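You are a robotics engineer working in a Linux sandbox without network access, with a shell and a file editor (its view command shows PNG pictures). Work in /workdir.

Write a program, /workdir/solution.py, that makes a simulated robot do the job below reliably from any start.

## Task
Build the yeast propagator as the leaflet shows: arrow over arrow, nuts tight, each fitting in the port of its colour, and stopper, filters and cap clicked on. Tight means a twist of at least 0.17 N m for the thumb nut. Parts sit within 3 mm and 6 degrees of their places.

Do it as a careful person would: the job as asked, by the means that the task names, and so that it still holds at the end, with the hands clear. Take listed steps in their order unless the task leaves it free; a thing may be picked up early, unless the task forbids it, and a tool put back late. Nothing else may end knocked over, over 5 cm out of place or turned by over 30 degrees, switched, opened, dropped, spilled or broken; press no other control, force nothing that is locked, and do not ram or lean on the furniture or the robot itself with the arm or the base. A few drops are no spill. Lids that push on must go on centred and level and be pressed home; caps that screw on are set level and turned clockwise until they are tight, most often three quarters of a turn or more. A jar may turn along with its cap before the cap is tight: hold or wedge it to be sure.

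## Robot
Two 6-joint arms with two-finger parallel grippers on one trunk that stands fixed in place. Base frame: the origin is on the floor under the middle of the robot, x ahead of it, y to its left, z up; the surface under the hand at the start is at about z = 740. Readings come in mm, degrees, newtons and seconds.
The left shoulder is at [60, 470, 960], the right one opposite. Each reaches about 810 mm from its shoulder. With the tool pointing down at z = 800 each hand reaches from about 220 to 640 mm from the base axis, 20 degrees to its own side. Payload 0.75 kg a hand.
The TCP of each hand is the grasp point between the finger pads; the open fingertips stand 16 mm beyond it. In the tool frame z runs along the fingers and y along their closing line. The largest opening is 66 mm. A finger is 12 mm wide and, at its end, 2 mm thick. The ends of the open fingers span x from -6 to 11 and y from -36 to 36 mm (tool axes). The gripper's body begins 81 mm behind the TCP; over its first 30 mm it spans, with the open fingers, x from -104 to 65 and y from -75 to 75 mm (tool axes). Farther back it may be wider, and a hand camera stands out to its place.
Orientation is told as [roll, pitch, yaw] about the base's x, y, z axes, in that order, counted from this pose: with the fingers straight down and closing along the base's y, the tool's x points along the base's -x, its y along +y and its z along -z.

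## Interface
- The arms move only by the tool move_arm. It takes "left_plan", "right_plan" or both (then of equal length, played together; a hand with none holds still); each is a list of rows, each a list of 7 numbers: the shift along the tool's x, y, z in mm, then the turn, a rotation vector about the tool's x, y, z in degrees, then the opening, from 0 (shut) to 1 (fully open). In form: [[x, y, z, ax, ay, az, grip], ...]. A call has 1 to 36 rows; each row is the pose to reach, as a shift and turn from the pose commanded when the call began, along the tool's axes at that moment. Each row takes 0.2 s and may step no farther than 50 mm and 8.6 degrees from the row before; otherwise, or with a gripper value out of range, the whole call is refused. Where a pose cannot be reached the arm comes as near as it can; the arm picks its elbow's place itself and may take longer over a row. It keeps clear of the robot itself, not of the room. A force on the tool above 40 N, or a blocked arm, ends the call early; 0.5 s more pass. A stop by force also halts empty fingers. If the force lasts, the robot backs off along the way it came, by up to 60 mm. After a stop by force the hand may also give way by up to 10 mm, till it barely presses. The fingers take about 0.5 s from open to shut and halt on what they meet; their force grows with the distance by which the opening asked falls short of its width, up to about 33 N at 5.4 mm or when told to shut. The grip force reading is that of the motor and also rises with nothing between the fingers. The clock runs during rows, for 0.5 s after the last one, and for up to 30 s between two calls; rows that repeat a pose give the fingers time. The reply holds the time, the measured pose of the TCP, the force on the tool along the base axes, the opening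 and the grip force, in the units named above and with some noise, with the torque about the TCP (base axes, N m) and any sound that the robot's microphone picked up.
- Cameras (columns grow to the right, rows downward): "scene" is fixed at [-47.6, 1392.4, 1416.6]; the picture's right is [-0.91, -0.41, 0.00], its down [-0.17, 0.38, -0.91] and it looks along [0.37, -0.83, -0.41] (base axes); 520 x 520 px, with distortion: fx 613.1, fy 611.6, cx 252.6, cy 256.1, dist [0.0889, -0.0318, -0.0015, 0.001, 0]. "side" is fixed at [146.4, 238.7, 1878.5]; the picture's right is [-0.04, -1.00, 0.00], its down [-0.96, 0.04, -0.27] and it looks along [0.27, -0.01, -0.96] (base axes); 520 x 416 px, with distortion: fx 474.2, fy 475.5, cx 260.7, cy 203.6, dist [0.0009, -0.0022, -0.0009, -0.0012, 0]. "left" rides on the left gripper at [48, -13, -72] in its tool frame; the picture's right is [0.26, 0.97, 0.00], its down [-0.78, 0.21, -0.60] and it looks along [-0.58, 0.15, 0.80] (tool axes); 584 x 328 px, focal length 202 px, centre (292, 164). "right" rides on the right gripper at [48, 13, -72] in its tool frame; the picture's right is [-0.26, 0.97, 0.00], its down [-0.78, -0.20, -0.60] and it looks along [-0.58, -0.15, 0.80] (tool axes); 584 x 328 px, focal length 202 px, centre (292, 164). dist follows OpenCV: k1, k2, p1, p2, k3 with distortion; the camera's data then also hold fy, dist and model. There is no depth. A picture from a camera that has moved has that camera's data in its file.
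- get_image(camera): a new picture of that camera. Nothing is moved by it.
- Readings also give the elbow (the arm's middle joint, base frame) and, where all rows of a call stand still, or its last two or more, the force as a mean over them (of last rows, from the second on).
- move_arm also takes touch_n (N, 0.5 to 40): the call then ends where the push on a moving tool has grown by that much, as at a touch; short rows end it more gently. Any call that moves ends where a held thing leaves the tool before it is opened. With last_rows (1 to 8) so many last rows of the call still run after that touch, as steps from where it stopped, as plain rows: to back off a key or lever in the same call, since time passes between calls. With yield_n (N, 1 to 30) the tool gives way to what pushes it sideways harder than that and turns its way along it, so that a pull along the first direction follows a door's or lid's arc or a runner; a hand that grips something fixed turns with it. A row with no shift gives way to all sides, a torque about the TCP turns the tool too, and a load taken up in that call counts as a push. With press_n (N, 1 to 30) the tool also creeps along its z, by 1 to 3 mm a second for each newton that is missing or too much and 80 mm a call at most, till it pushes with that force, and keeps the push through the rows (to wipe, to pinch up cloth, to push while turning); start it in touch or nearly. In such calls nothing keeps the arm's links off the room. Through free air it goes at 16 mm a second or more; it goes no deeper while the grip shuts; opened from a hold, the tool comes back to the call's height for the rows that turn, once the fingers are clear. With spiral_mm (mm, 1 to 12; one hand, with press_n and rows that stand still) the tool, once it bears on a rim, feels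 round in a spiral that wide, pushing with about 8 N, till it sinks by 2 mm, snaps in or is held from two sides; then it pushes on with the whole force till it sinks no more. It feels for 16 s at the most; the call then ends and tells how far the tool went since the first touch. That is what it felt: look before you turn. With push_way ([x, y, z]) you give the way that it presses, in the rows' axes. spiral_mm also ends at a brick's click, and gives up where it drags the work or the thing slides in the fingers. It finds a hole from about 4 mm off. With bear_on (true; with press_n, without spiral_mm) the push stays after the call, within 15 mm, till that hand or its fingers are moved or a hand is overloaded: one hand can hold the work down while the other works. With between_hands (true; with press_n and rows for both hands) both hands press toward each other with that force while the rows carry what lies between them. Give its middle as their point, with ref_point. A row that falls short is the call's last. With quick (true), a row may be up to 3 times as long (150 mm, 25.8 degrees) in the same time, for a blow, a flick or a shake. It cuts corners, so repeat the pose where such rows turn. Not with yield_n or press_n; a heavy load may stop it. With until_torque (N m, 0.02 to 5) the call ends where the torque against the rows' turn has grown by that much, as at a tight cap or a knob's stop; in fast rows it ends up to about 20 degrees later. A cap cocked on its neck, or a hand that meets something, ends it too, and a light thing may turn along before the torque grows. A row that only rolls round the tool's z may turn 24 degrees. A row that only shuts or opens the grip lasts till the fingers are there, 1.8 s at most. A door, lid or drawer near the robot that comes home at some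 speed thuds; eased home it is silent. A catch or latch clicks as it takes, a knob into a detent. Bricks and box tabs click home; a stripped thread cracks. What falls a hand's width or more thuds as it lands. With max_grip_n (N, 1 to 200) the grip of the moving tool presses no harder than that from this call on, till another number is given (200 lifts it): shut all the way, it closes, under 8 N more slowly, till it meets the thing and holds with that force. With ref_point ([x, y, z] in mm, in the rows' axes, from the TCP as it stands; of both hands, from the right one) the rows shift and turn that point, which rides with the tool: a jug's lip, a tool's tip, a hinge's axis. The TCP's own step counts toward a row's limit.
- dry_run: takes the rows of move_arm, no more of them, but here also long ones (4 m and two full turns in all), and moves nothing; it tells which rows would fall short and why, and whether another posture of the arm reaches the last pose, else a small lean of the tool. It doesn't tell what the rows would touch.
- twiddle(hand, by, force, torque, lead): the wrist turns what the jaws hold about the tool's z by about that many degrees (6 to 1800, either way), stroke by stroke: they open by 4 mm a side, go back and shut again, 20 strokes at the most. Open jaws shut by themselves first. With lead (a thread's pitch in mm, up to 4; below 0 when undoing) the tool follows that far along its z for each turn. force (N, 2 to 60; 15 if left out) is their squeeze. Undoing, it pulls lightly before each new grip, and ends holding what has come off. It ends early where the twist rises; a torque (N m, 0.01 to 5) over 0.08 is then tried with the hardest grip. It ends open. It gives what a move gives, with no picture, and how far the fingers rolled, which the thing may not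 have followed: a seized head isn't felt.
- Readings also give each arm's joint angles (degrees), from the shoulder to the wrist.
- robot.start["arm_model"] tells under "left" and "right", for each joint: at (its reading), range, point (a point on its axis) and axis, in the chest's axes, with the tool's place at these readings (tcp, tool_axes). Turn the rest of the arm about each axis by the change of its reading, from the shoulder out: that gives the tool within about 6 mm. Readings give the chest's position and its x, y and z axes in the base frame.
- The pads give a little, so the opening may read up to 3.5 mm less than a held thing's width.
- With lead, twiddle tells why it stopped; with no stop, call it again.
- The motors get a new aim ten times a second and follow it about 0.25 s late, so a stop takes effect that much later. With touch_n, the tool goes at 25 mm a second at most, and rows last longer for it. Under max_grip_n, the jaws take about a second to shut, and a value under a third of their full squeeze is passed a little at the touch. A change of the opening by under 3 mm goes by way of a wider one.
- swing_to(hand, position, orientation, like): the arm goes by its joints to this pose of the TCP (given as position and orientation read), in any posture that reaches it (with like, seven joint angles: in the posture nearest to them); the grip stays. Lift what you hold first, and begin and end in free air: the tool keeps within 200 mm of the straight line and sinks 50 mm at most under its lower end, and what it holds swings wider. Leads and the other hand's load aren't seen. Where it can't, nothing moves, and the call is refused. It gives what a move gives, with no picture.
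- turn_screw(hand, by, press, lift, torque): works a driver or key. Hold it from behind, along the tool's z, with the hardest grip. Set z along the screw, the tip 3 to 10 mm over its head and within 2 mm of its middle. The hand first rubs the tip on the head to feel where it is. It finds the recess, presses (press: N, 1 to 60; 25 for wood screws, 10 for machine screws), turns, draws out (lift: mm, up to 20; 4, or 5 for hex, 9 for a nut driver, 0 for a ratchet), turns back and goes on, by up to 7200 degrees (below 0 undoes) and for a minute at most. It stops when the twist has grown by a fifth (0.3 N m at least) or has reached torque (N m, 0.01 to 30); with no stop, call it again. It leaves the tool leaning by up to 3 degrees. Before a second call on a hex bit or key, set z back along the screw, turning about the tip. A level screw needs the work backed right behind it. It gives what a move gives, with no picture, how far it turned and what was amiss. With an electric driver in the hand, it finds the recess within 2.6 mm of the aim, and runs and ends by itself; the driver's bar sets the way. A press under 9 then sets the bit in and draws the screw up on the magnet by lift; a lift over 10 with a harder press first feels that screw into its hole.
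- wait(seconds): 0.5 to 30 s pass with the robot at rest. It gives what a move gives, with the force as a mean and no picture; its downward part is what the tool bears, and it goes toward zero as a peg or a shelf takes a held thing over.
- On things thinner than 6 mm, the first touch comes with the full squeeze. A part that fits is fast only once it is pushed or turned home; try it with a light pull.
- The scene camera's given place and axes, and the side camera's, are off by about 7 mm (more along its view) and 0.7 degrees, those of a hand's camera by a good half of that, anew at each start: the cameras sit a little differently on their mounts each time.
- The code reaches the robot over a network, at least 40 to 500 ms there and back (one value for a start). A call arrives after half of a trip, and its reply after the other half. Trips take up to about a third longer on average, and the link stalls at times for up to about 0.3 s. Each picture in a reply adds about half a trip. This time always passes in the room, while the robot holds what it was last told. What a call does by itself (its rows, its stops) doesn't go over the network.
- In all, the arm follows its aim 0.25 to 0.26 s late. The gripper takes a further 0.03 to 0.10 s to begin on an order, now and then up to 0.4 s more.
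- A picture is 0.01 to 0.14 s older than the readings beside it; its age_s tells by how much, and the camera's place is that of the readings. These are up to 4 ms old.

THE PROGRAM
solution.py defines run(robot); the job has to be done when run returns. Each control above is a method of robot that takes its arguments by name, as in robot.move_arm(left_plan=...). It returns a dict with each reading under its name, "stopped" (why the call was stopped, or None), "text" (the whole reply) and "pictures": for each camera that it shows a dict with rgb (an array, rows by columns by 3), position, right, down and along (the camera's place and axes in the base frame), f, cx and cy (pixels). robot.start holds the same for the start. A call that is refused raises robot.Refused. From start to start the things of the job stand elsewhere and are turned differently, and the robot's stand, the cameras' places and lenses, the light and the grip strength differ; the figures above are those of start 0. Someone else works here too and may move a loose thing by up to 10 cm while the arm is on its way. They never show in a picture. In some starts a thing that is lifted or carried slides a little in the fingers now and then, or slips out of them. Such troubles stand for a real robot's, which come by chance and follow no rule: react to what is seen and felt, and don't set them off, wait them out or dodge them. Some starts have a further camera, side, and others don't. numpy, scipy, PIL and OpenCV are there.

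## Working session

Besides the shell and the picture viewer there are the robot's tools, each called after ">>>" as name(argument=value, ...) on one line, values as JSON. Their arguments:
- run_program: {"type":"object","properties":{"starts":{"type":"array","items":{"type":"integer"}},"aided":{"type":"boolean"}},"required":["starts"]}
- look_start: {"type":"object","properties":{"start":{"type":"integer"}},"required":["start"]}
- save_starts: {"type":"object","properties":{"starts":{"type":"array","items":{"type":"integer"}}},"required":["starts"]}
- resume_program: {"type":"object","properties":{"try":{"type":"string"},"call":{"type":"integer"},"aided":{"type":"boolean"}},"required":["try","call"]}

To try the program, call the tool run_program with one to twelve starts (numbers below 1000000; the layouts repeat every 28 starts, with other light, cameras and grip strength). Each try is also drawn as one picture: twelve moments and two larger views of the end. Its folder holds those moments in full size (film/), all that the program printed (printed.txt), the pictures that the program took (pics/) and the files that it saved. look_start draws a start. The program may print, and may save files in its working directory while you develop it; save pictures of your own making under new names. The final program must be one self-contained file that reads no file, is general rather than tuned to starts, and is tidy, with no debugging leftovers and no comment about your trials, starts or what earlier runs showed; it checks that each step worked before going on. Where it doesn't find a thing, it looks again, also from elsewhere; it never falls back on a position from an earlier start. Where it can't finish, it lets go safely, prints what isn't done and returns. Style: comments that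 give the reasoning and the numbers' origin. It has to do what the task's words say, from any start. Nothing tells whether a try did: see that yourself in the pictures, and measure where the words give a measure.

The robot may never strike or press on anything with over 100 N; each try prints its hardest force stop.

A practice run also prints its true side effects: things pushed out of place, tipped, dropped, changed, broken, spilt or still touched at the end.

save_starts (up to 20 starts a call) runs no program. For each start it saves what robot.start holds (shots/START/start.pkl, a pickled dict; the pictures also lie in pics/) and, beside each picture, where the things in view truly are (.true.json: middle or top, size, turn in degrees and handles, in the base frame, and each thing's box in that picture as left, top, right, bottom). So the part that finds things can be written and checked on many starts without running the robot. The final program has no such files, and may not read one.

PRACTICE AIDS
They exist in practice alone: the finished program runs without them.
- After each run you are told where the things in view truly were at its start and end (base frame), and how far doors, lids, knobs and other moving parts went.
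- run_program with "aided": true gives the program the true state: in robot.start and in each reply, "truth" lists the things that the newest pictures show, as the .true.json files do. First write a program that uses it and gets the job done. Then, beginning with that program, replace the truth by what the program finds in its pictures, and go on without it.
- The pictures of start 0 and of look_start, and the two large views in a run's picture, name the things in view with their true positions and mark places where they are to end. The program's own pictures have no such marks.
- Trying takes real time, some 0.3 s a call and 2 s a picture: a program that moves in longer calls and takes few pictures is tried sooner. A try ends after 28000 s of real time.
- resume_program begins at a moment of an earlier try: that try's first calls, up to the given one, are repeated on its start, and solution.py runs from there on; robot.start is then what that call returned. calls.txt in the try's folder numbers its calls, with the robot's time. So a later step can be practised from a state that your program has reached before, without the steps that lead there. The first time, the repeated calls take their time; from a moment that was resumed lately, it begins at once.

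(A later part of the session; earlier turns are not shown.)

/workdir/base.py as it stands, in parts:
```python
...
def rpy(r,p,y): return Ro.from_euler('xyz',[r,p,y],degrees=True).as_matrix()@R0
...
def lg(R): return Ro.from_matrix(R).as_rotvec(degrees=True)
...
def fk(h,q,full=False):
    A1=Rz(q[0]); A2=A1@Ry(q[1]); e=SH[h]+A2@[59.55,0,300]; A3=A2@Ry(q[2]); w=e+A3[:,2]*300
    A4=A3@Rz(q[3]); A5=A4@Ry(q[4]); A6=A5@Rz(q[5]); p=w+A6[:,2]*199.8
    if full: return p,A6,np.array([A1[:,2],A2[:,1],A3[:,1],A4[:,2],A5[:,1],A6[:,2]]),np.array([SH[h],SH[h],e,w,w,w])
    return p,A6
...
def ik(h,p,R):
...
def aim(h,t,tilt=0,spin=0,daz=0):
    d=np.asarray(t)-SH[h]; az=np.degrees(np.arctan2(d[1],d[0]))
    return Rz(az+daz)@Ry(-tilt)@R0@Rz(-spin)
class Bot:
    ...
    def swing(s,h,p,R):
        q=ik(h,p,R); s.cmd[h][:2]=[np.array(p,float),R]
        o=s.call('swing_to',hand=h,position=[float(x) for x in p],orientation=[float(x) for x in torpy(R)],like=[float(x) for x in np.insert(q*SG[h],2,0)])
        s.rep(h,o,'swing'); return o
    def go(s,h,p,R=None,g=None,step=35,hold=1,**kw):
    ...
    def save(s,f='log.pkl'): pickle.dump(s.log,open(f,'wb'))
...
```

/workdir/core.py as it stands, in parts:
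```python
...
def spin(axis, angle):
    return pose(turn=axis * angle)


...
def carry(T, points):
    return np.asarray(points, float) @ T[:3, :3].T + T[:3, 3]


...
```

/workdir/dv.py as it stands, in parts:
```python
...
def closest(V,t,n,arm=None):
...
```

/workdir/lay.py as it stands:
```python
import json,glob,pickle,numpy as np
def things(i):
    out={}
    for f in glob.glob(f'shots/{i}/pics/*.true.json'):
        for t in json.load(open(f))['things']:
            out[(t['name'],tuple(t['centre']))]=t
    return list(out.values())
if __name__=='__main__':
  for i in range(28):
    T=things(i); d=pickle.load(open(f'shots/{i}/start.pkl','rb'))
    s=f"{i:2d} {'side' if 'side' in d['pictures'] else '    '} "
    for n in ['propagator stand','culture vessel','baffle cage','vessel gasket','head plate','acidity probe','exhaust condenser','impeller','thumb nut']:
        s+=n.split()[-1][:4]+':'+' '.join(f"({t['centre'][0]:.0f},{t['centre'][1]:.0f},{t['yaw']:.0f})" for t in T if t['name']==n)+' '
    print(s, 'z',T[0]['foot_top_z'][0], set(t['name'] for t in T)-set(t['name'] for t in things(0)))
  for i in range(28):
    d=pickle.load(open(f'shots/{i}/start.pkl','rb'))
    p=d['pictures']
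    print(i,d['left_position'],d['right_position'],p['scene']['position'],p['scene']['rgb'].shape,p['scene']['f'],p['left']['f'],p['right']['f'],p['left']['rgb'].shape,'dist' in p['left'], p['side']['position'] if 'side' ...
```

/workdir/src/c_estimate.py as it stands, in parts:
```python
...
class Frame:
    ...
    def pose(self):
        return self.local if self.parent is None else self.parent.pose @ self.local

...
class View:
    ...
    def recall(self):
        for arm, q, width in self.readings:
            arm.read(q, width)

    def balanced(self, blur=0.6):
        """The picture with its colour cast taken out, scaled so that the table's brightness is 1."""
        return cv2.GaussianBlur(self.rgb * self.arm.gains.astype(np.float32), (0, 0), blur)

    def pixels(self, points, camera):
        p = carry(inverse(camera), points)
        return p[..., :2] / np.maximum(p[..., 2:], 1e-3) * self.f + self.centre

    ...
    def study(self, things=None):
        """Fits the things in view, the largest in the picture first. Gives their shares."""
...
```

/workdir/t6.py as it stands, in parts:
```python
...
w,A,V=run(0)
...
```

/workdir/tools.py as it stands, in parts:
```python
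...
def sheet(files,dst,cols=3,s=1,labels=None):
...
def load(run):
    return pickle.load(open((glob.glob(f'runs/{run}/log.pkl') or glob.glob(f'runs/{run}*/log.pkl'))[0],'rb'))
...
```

View /workdir/v/a.png

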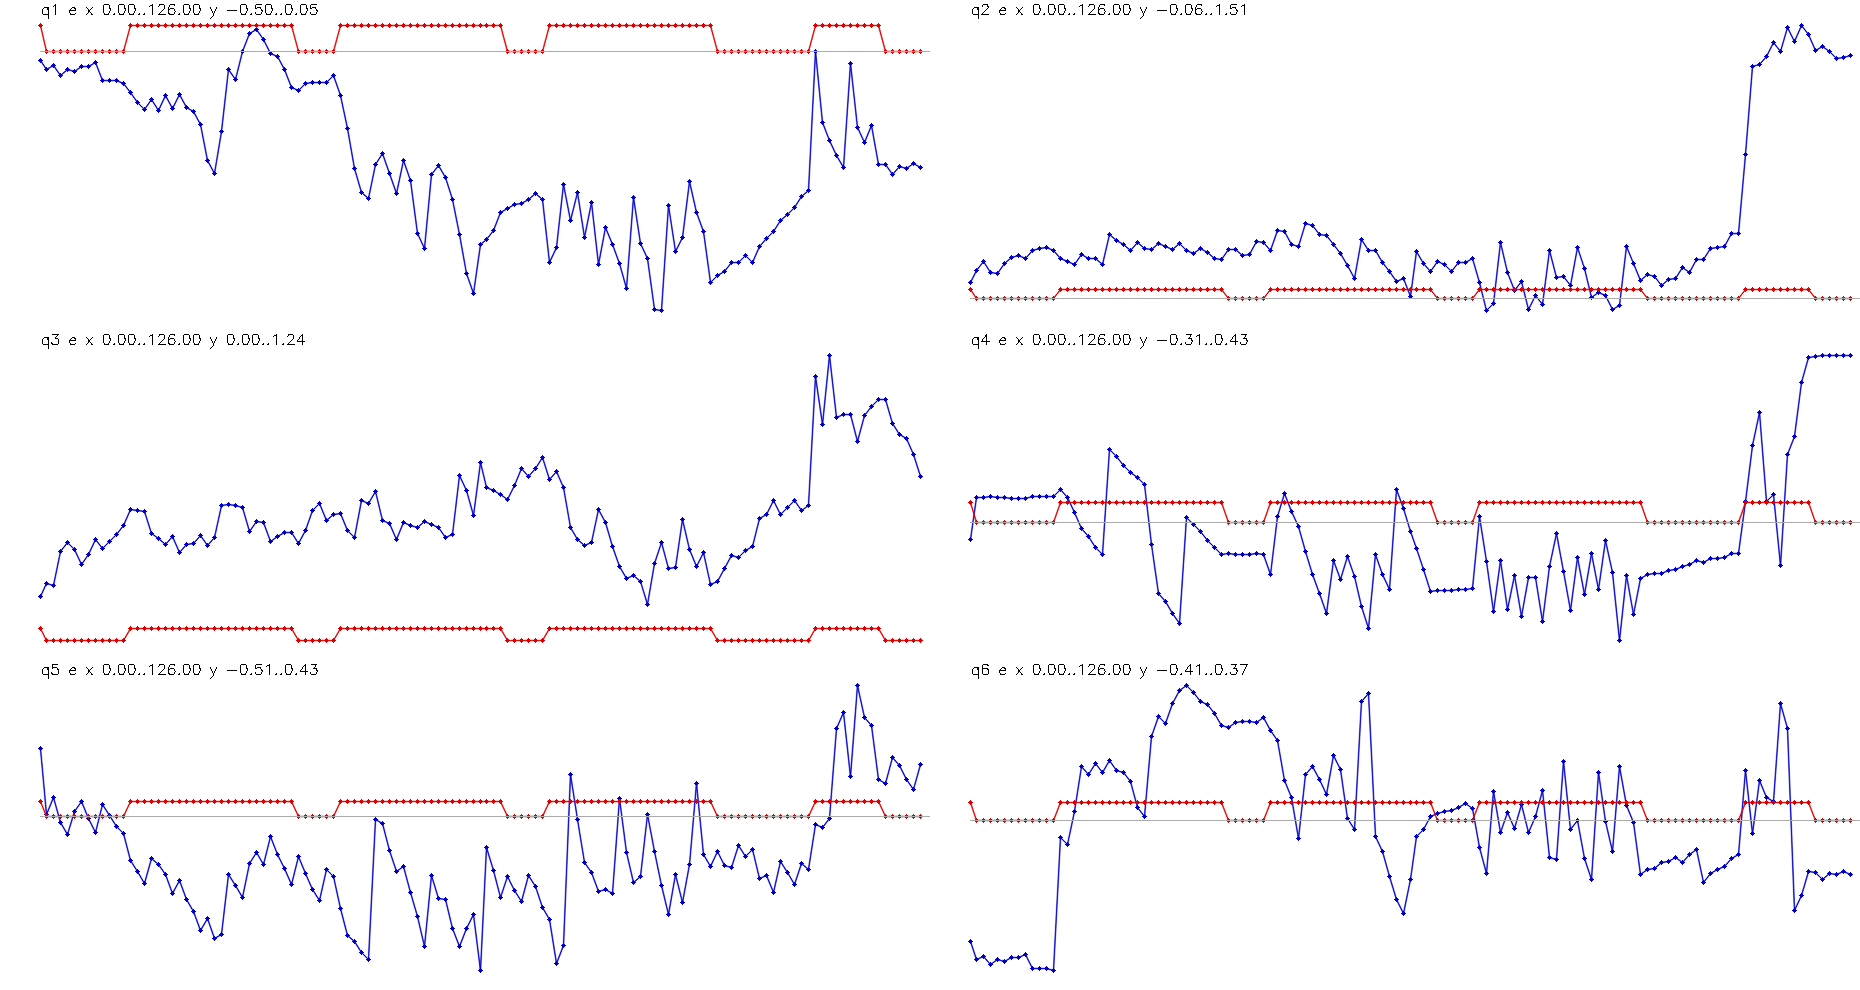

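```bash
cd /workdir && cat base.py > solution.py && cat >> solution.py <<'EOF'
def run(robot):
    import io,contextlib
    with contextlib.redirect_stdout(io.StringIO()):
        b=Bot(robot); h='left'
        b.swing('right',[300,-300,1050],rpy(0,0,0))
        p=np.array([460,300,1080.]); R=aim(h,p,15)
        q0=ik(h,p,R); dq=np.array([.7,.6,.6,.7,-.7,.7])
        for mode in ('plain','hold','many','touch','swing','yield'):
            q=q0.copy(); b.swing(h,*fk(h,q-3*dq)); b.go(h,*fk(h,q))
            for k in range(16):
                q=q+dq; p,R=fk(h,q)
                if mode=='plain': b.go(h,p,R,hold=0)
                if mode=='hold': b.go(h,p,R,hold=5)
                if mode=='many': b.go(h,p,R,step=1.5,hold=0)
                if mode=='touch': b.go(h,p,R,hold=0,touch_n=30)
                if mode=='yield': b.go(h,p,R,hold=0,yield_n=30)
                if mode=='swing': b.swing(h,p,R)
                b.log[-1]['mode']=mode
    b.save()
EOF
cat > t9.py <<'EOF'
from dv import *
import base,sys
L=load(sys.argv[1])
for mode in dict.fromkeys(d.get('mode') for d in L):
    if not mode: continue
    M=[d for d in L if d.get('mode')==mode]
    qc=np.array([base.ik('left',*d['cmd']['left'][:2]) for d in M]); qm=np.array([base.ik('left',np.array(d['left_position']),base.rpy(*d['left_orientation'])) for d in M])
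    C=np.array([[*(np.array(d['left_position'])-d['cmd']['left'][0]),*base.lg(base.rpy(*d['left_orientation'])@d['cmd']['left'][1].T)] for d in M])
    E=qm-qc
    print(mode,'dt %.2f'%np.diff([d['t'] for d in M]).mean(),'mean',E.mean(0),'sd',np.diff(E,axis=0).std(0)/1.41,'cart sd',np.diff(C,axis=0).std(0)/1.41,set(d['stopped'] for d in M))
    print('   y',C[:,1]);print('   x',C[:,0])
EOF
```

```text
(no output)
```

>>> run_program(starts=[0])

```text
start 0: the program ran to its end; ended at 147 s after 109 calls; force stops 0; side effects: none; picture: runs/010_start0/film.png
truly, at the start (base frame, mm): propagator stand middle [506.0, 259.0, 821.0], turned -90.0 degrees; culture vessel middle [353.0, 445.0, 792.0], turned -90.0 degrees; baffle cage middle [323.0, 101.0, 782.0], turned -88.0 degrees; impeller middle [338.0, -29.0, 754.0], turned -86.0 degrees; impeller middle [332.0, -107.0, 754.0], turned -102.0 degrees; vessel gasket middle [344.0, 644.0, 746.0], turned -73.0 degrees; head plate middle [559.0, 513.0, 754.0], turned -85.0 degrees; acidity probe middle [573.0, 93.0, 820.0], turned -77.0 degrees; oxygen probe middle [584.0, 48.0, 820.0], turned -77.0 degrees; temperature probe middle [594.0, 3.0, 820.0], turned -77.0 degrees; air pipe middle [604.0, -42.0, 815.0], turned -77.0 degrees; sample pipe middle [615.0, -87.0, 815.0], turned -77.0 degrees; exhaust condenser middle [625.0, -131.0, 867.0], turned -77.0 degrees; thumb nut middle [422.0, 12.0, 752.0], turned 7.0 degrees; thumb nut middle [422.0, -76.0, 752.0], turned -9.0 degrees; thumb nut middle [501.0, -220.0, 752.0], turned 8.0 degrees
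truly, at the end (base frame, mm): propagator stand middle [506.0, 259.0, 821.0], turned -90.0 degrees; culture vessel middle [353.0, 445.0, 792.0], turned -90.0 degrees; baffle cage middle [323.0, 101.0, 782.0], turned -88.0 degrees; impeller middle [338.0, -29.0, 754.0], turned -86.0 degrees; impeller middle [332.0, -107.0, 754.0], turned -102.0 degrees; vessel gasket middle [344.0, 644.0, 746.0], turned -73.0 degrees; head plate middle [559.0, 513.0, 754.0], turned -85.0 degrees; acidity probe middle [573.0, 93.0, 820.0], turned -77.0 degrees; oxygen probe middle [584.0, 48.0, 820.0], turned -77.0 degrees; temperature probe middle [594.0, 3.0, 820.0], turned -77.0 degrees; air pipe middle [604.0, -42.0, 815.0], turned -77.0 degrees; sample pipe middle [615.0, -87.0, 815.0], turned -77.0 degrees; exhaust condenser middle [625.0, -131.0, 867.0], turned -77.0 degrees; thumb nut middle [422.0, 12.0, 752.0], turned 7.0 degrees; thumb nut middle [422.0, -76.0, 752.0], turned -9.0 degrees; thumb nut middle [501.0, -220.0, 752.0], turned 8.0 degrees
```

```bash
cd /workdir && python t9.py 010
```

```text
plain dt 0.93 mean [-0.04  0.19  0.06 -0.32  0.29  0.01] sd [0.05 0.09 0.14 0.11 0.14 0.14] cart sd [0.24 0.25 0.44 0.11 0.11 0.13] {None}
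   y [-1.25 -0.94 -0.64 -0.54 -0.65 -0.66 -0.74 -1.11 -0.44 -1.03 -1.17 -1.35 -0.86 -1.41 -1.27 -1.54]
   x [-0.94 -0.95 -1.01 -1.13 -1.11 -1.05 -1.54 -1.59 -1.18 -1.44 -1.14 -1.81 -1.12 -1.69 -1.82 -2.01]
hold dt 1.93 mean [-0.04  0.26  0.12 -0.29  0.18 -0.  ] sd [0.08 0.08 0.13 0.12 0.14 0.17] cart sd [0.32 0.49 0.4  0.1  0.11 0.09] {None}
   y [-1.25 -0.04 -1.64 -1.24 -0.95 -0.36 -0.64 -0.71 -1.04 -0.83 -0.77 -0.75 -1.46 -1.81 -0.77 -1.44]
   x [-1.04 -0.95 -1.61 -1.53 -1.51 -0.65 -1.04 -0.79 -1.48 -0.94 -1.04 -1.31 -0.82 -1.49 -1.22 -1.11]
many dt 2.31 mean [-0.17  0.18  0.16 -0.27  0.12  0.02] sd [0.08 0.05 0.1  0.17 0.12 0.16] cart sd [0.3  0.26 0.44 0.13 0.1  0.1 ] {None}
   y [-2.05 -1.64 -1.74 -1.94 -1.35 -1.26 -1.34 -1.71 -2.14 -1.43 -1.67 -1.95 -2.06 -2.51 -2.37 -1.94]
   x [-1.54 -2.05 -1.31 -1.73 -1.41 -1.15 -1.44 -1.49 -1.48 -1.04 -1.54 -1.41 -1.02 -1.69 -1.12 -1.21]
touch dt 1.16 mean [-0.23  0.15  0.14 -0.18  0.21 -0.16] sd [0.06 0.07 0.09 0.14 0.11 0.09] cart sd [0.2  0.32 0.4  0.11 0.09 0.09] {None}
   y [-1.55 -1.44 -1.14 -1.94 -1.95 -2.36 -2.34 -2.41 -2.44 -2.43 -1.57 -2.35 -1.86 -2.11 -1.57 -2.04]
   x [-1.64 -1.55 -1.61 -2.03 -1.81 -1.55 -1.84 -1.39 -1.18 -1.44 -1.34 -1.71 -1.72 -1.79 -2.32 -2.11]
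swing dt 0.94 mean [-0.07  0.2   0.04 -0.33  0.2   0.  ] sd [0.09 0.08 0.1  0.13 0.14 0.12] cart sd [0.22 0.3  0.29 0.12 0.11 0.13] {None}
   y [-1.35 -1.44 -1.54 -1.04 -1.05 -1.66 -0.94 -1.21 -1.34 -1.13 -2.07 -1.65 -1.36 -1.41 -0.97 -1.34]
   x [-1.64 -0.95 -0.91 -0.83 -0.81 -1.05 -0.84 -0.89 -1.58 -1.04 -1.04 -1.21 -1.32 -1.19 -0.92 -1.01]
yield dt 0.95 mean [-0.12  0.24 -0.01 -0.3   0.28 -0.02] sd [0.07 0.08 0.14 0.13 0.18 0.14] cart sd [0.39 0.32 0.5  0.11 0.13 0.11] {None}
   y [-1.95 -1.64 -0.74 -1.54 -1.35 -1.76 -1.04 -1.31 -1.84 -1.93 -1.67 -1.65 -1.86 -1.71 -1.47 -1.94]
   x [-1.24 -1.55 -0.71 -1.03 -1.01 -0.95 -1.14 -1.09 -0.78 -1.64 -0.74 -1.61 -0.82 -1.49 -1.12 -1.41]
```

```bash
cd /workdir && df -h . | tail -1 && free -g | head -2 && cat >> dv.py <<'EOF'
def rect(v,T,x0,x1,y0,y1,size=460,grid=5,gain=130):
    """picture resampled on the plane z=0 of pose T"""
    v.recall(); s=size/max(x1-x0,y1-y0); gx,gy=np.meshgrid(x0+(np.arange(int((x1-x0)*s))+.5)/s,y1-(np.arange(int((y1-y0)*s))+.5)/s)
    u=v.pixels(c.carry(T,np.stack([gx,gy,0*gx],-1)),v.arm.camera.pose).astype(np.float32)
    im=cv2.remap((v.balanced(0.2)[...,::-1]*gain).clip(0,255).astype(np.uint8),u,None,cv2.INTER_CUBIC)
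    for x in range(int(np.ceil(x0/grid))*grid,int(x1)+1,grid):
        for y in range(int(np.ceil(y0/grid))*grid,int(y1)+1,grid): cv2.circle(im,(int((x-x0)*s),int((y1-y)*s)),1,(0,0,255),-1)
        if x%(2*grid)==0: cv2.putText(im,str(x),(int((x-x0)*s)-8,im.shape[0]-4),0,.4,(0,255,255))
    for y in range(int(np.ceil(y0/grid/2))*2*grid,int(y1)+1,2*grid): cv2.putText(im,str(y),(0,int((y1-y)*s)+4),0,.4,(0,255,255))
    return im
EOF
cat > t10.py <<'EOF'
from t6 import *
T={t.name:t for t in w.things[::-1]}
def R(n,i,z,*box,up=None,**k):
    V[i].recall(); V[i].study(); P=T[n].pose@c.pose((0,0,z))
    if up is not None: P=T[n].pose@c.spin(c.Z,up)@c.pose((0,z,0),(90,0,0))
    ims.append(rect(V[i],P,*box,**k)); lab.append(f'{n} {i} z{z}')
ims=[];lab=[]
R('plate',5024,6.2,-100,-60,-20,20); R('stand',5014,34,-105,-65,-20,20); R('stand',5012,34,-105,-65,-20,20); R('cage',5052,4,-65,65,-65,65,grid=10)
R('cage',5052,85,-65,65,-65,65,grid=10); R('imp',5052,14,-30,30,-30,30);R('imp',5063,14,-30,30,-30,30);R('stand',5008,161,-65,-30,50,85)
for i in closest(V,T['rack'],3): R('rack',i,-12,-45,275,-10,180,up=0,grid=10,size=920); ims.append(ims[-1][:,460:]); ims[-2]=ims[-2][:,:460]; lab.append('')
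R('rack',32,108,100,280,-50,50,grid=10); R('rack',5091,108,100,280,-50,50,grid=10)
sheet(ims,'v/a.png',4,1,lab)
EOF
python t10.py
```

```text
/dev/vda        252G  1.9G   80G   3% /
               total        used        free      shared  buff/cache   available
Mem:               3           0           3           0           0           3
left dq[ 0.42  0.41 -0.81 -1.91 -0.55 -4.37] base[-1.34  3.54 -0.42][-0.31 -0.05  0.  ] cam[ 1.23  0.92 -2.82][0.51 0.13 0.2 ]
right dq[-2.18  0.12 -0.84  6.61 -1.02  2.1 ] base[-3.96 -6.22  3.85][ 0.1   0.39 -0.01] cam[-2.97 -0.16  4.24][ 0.07 -0.17 -0.08]
```

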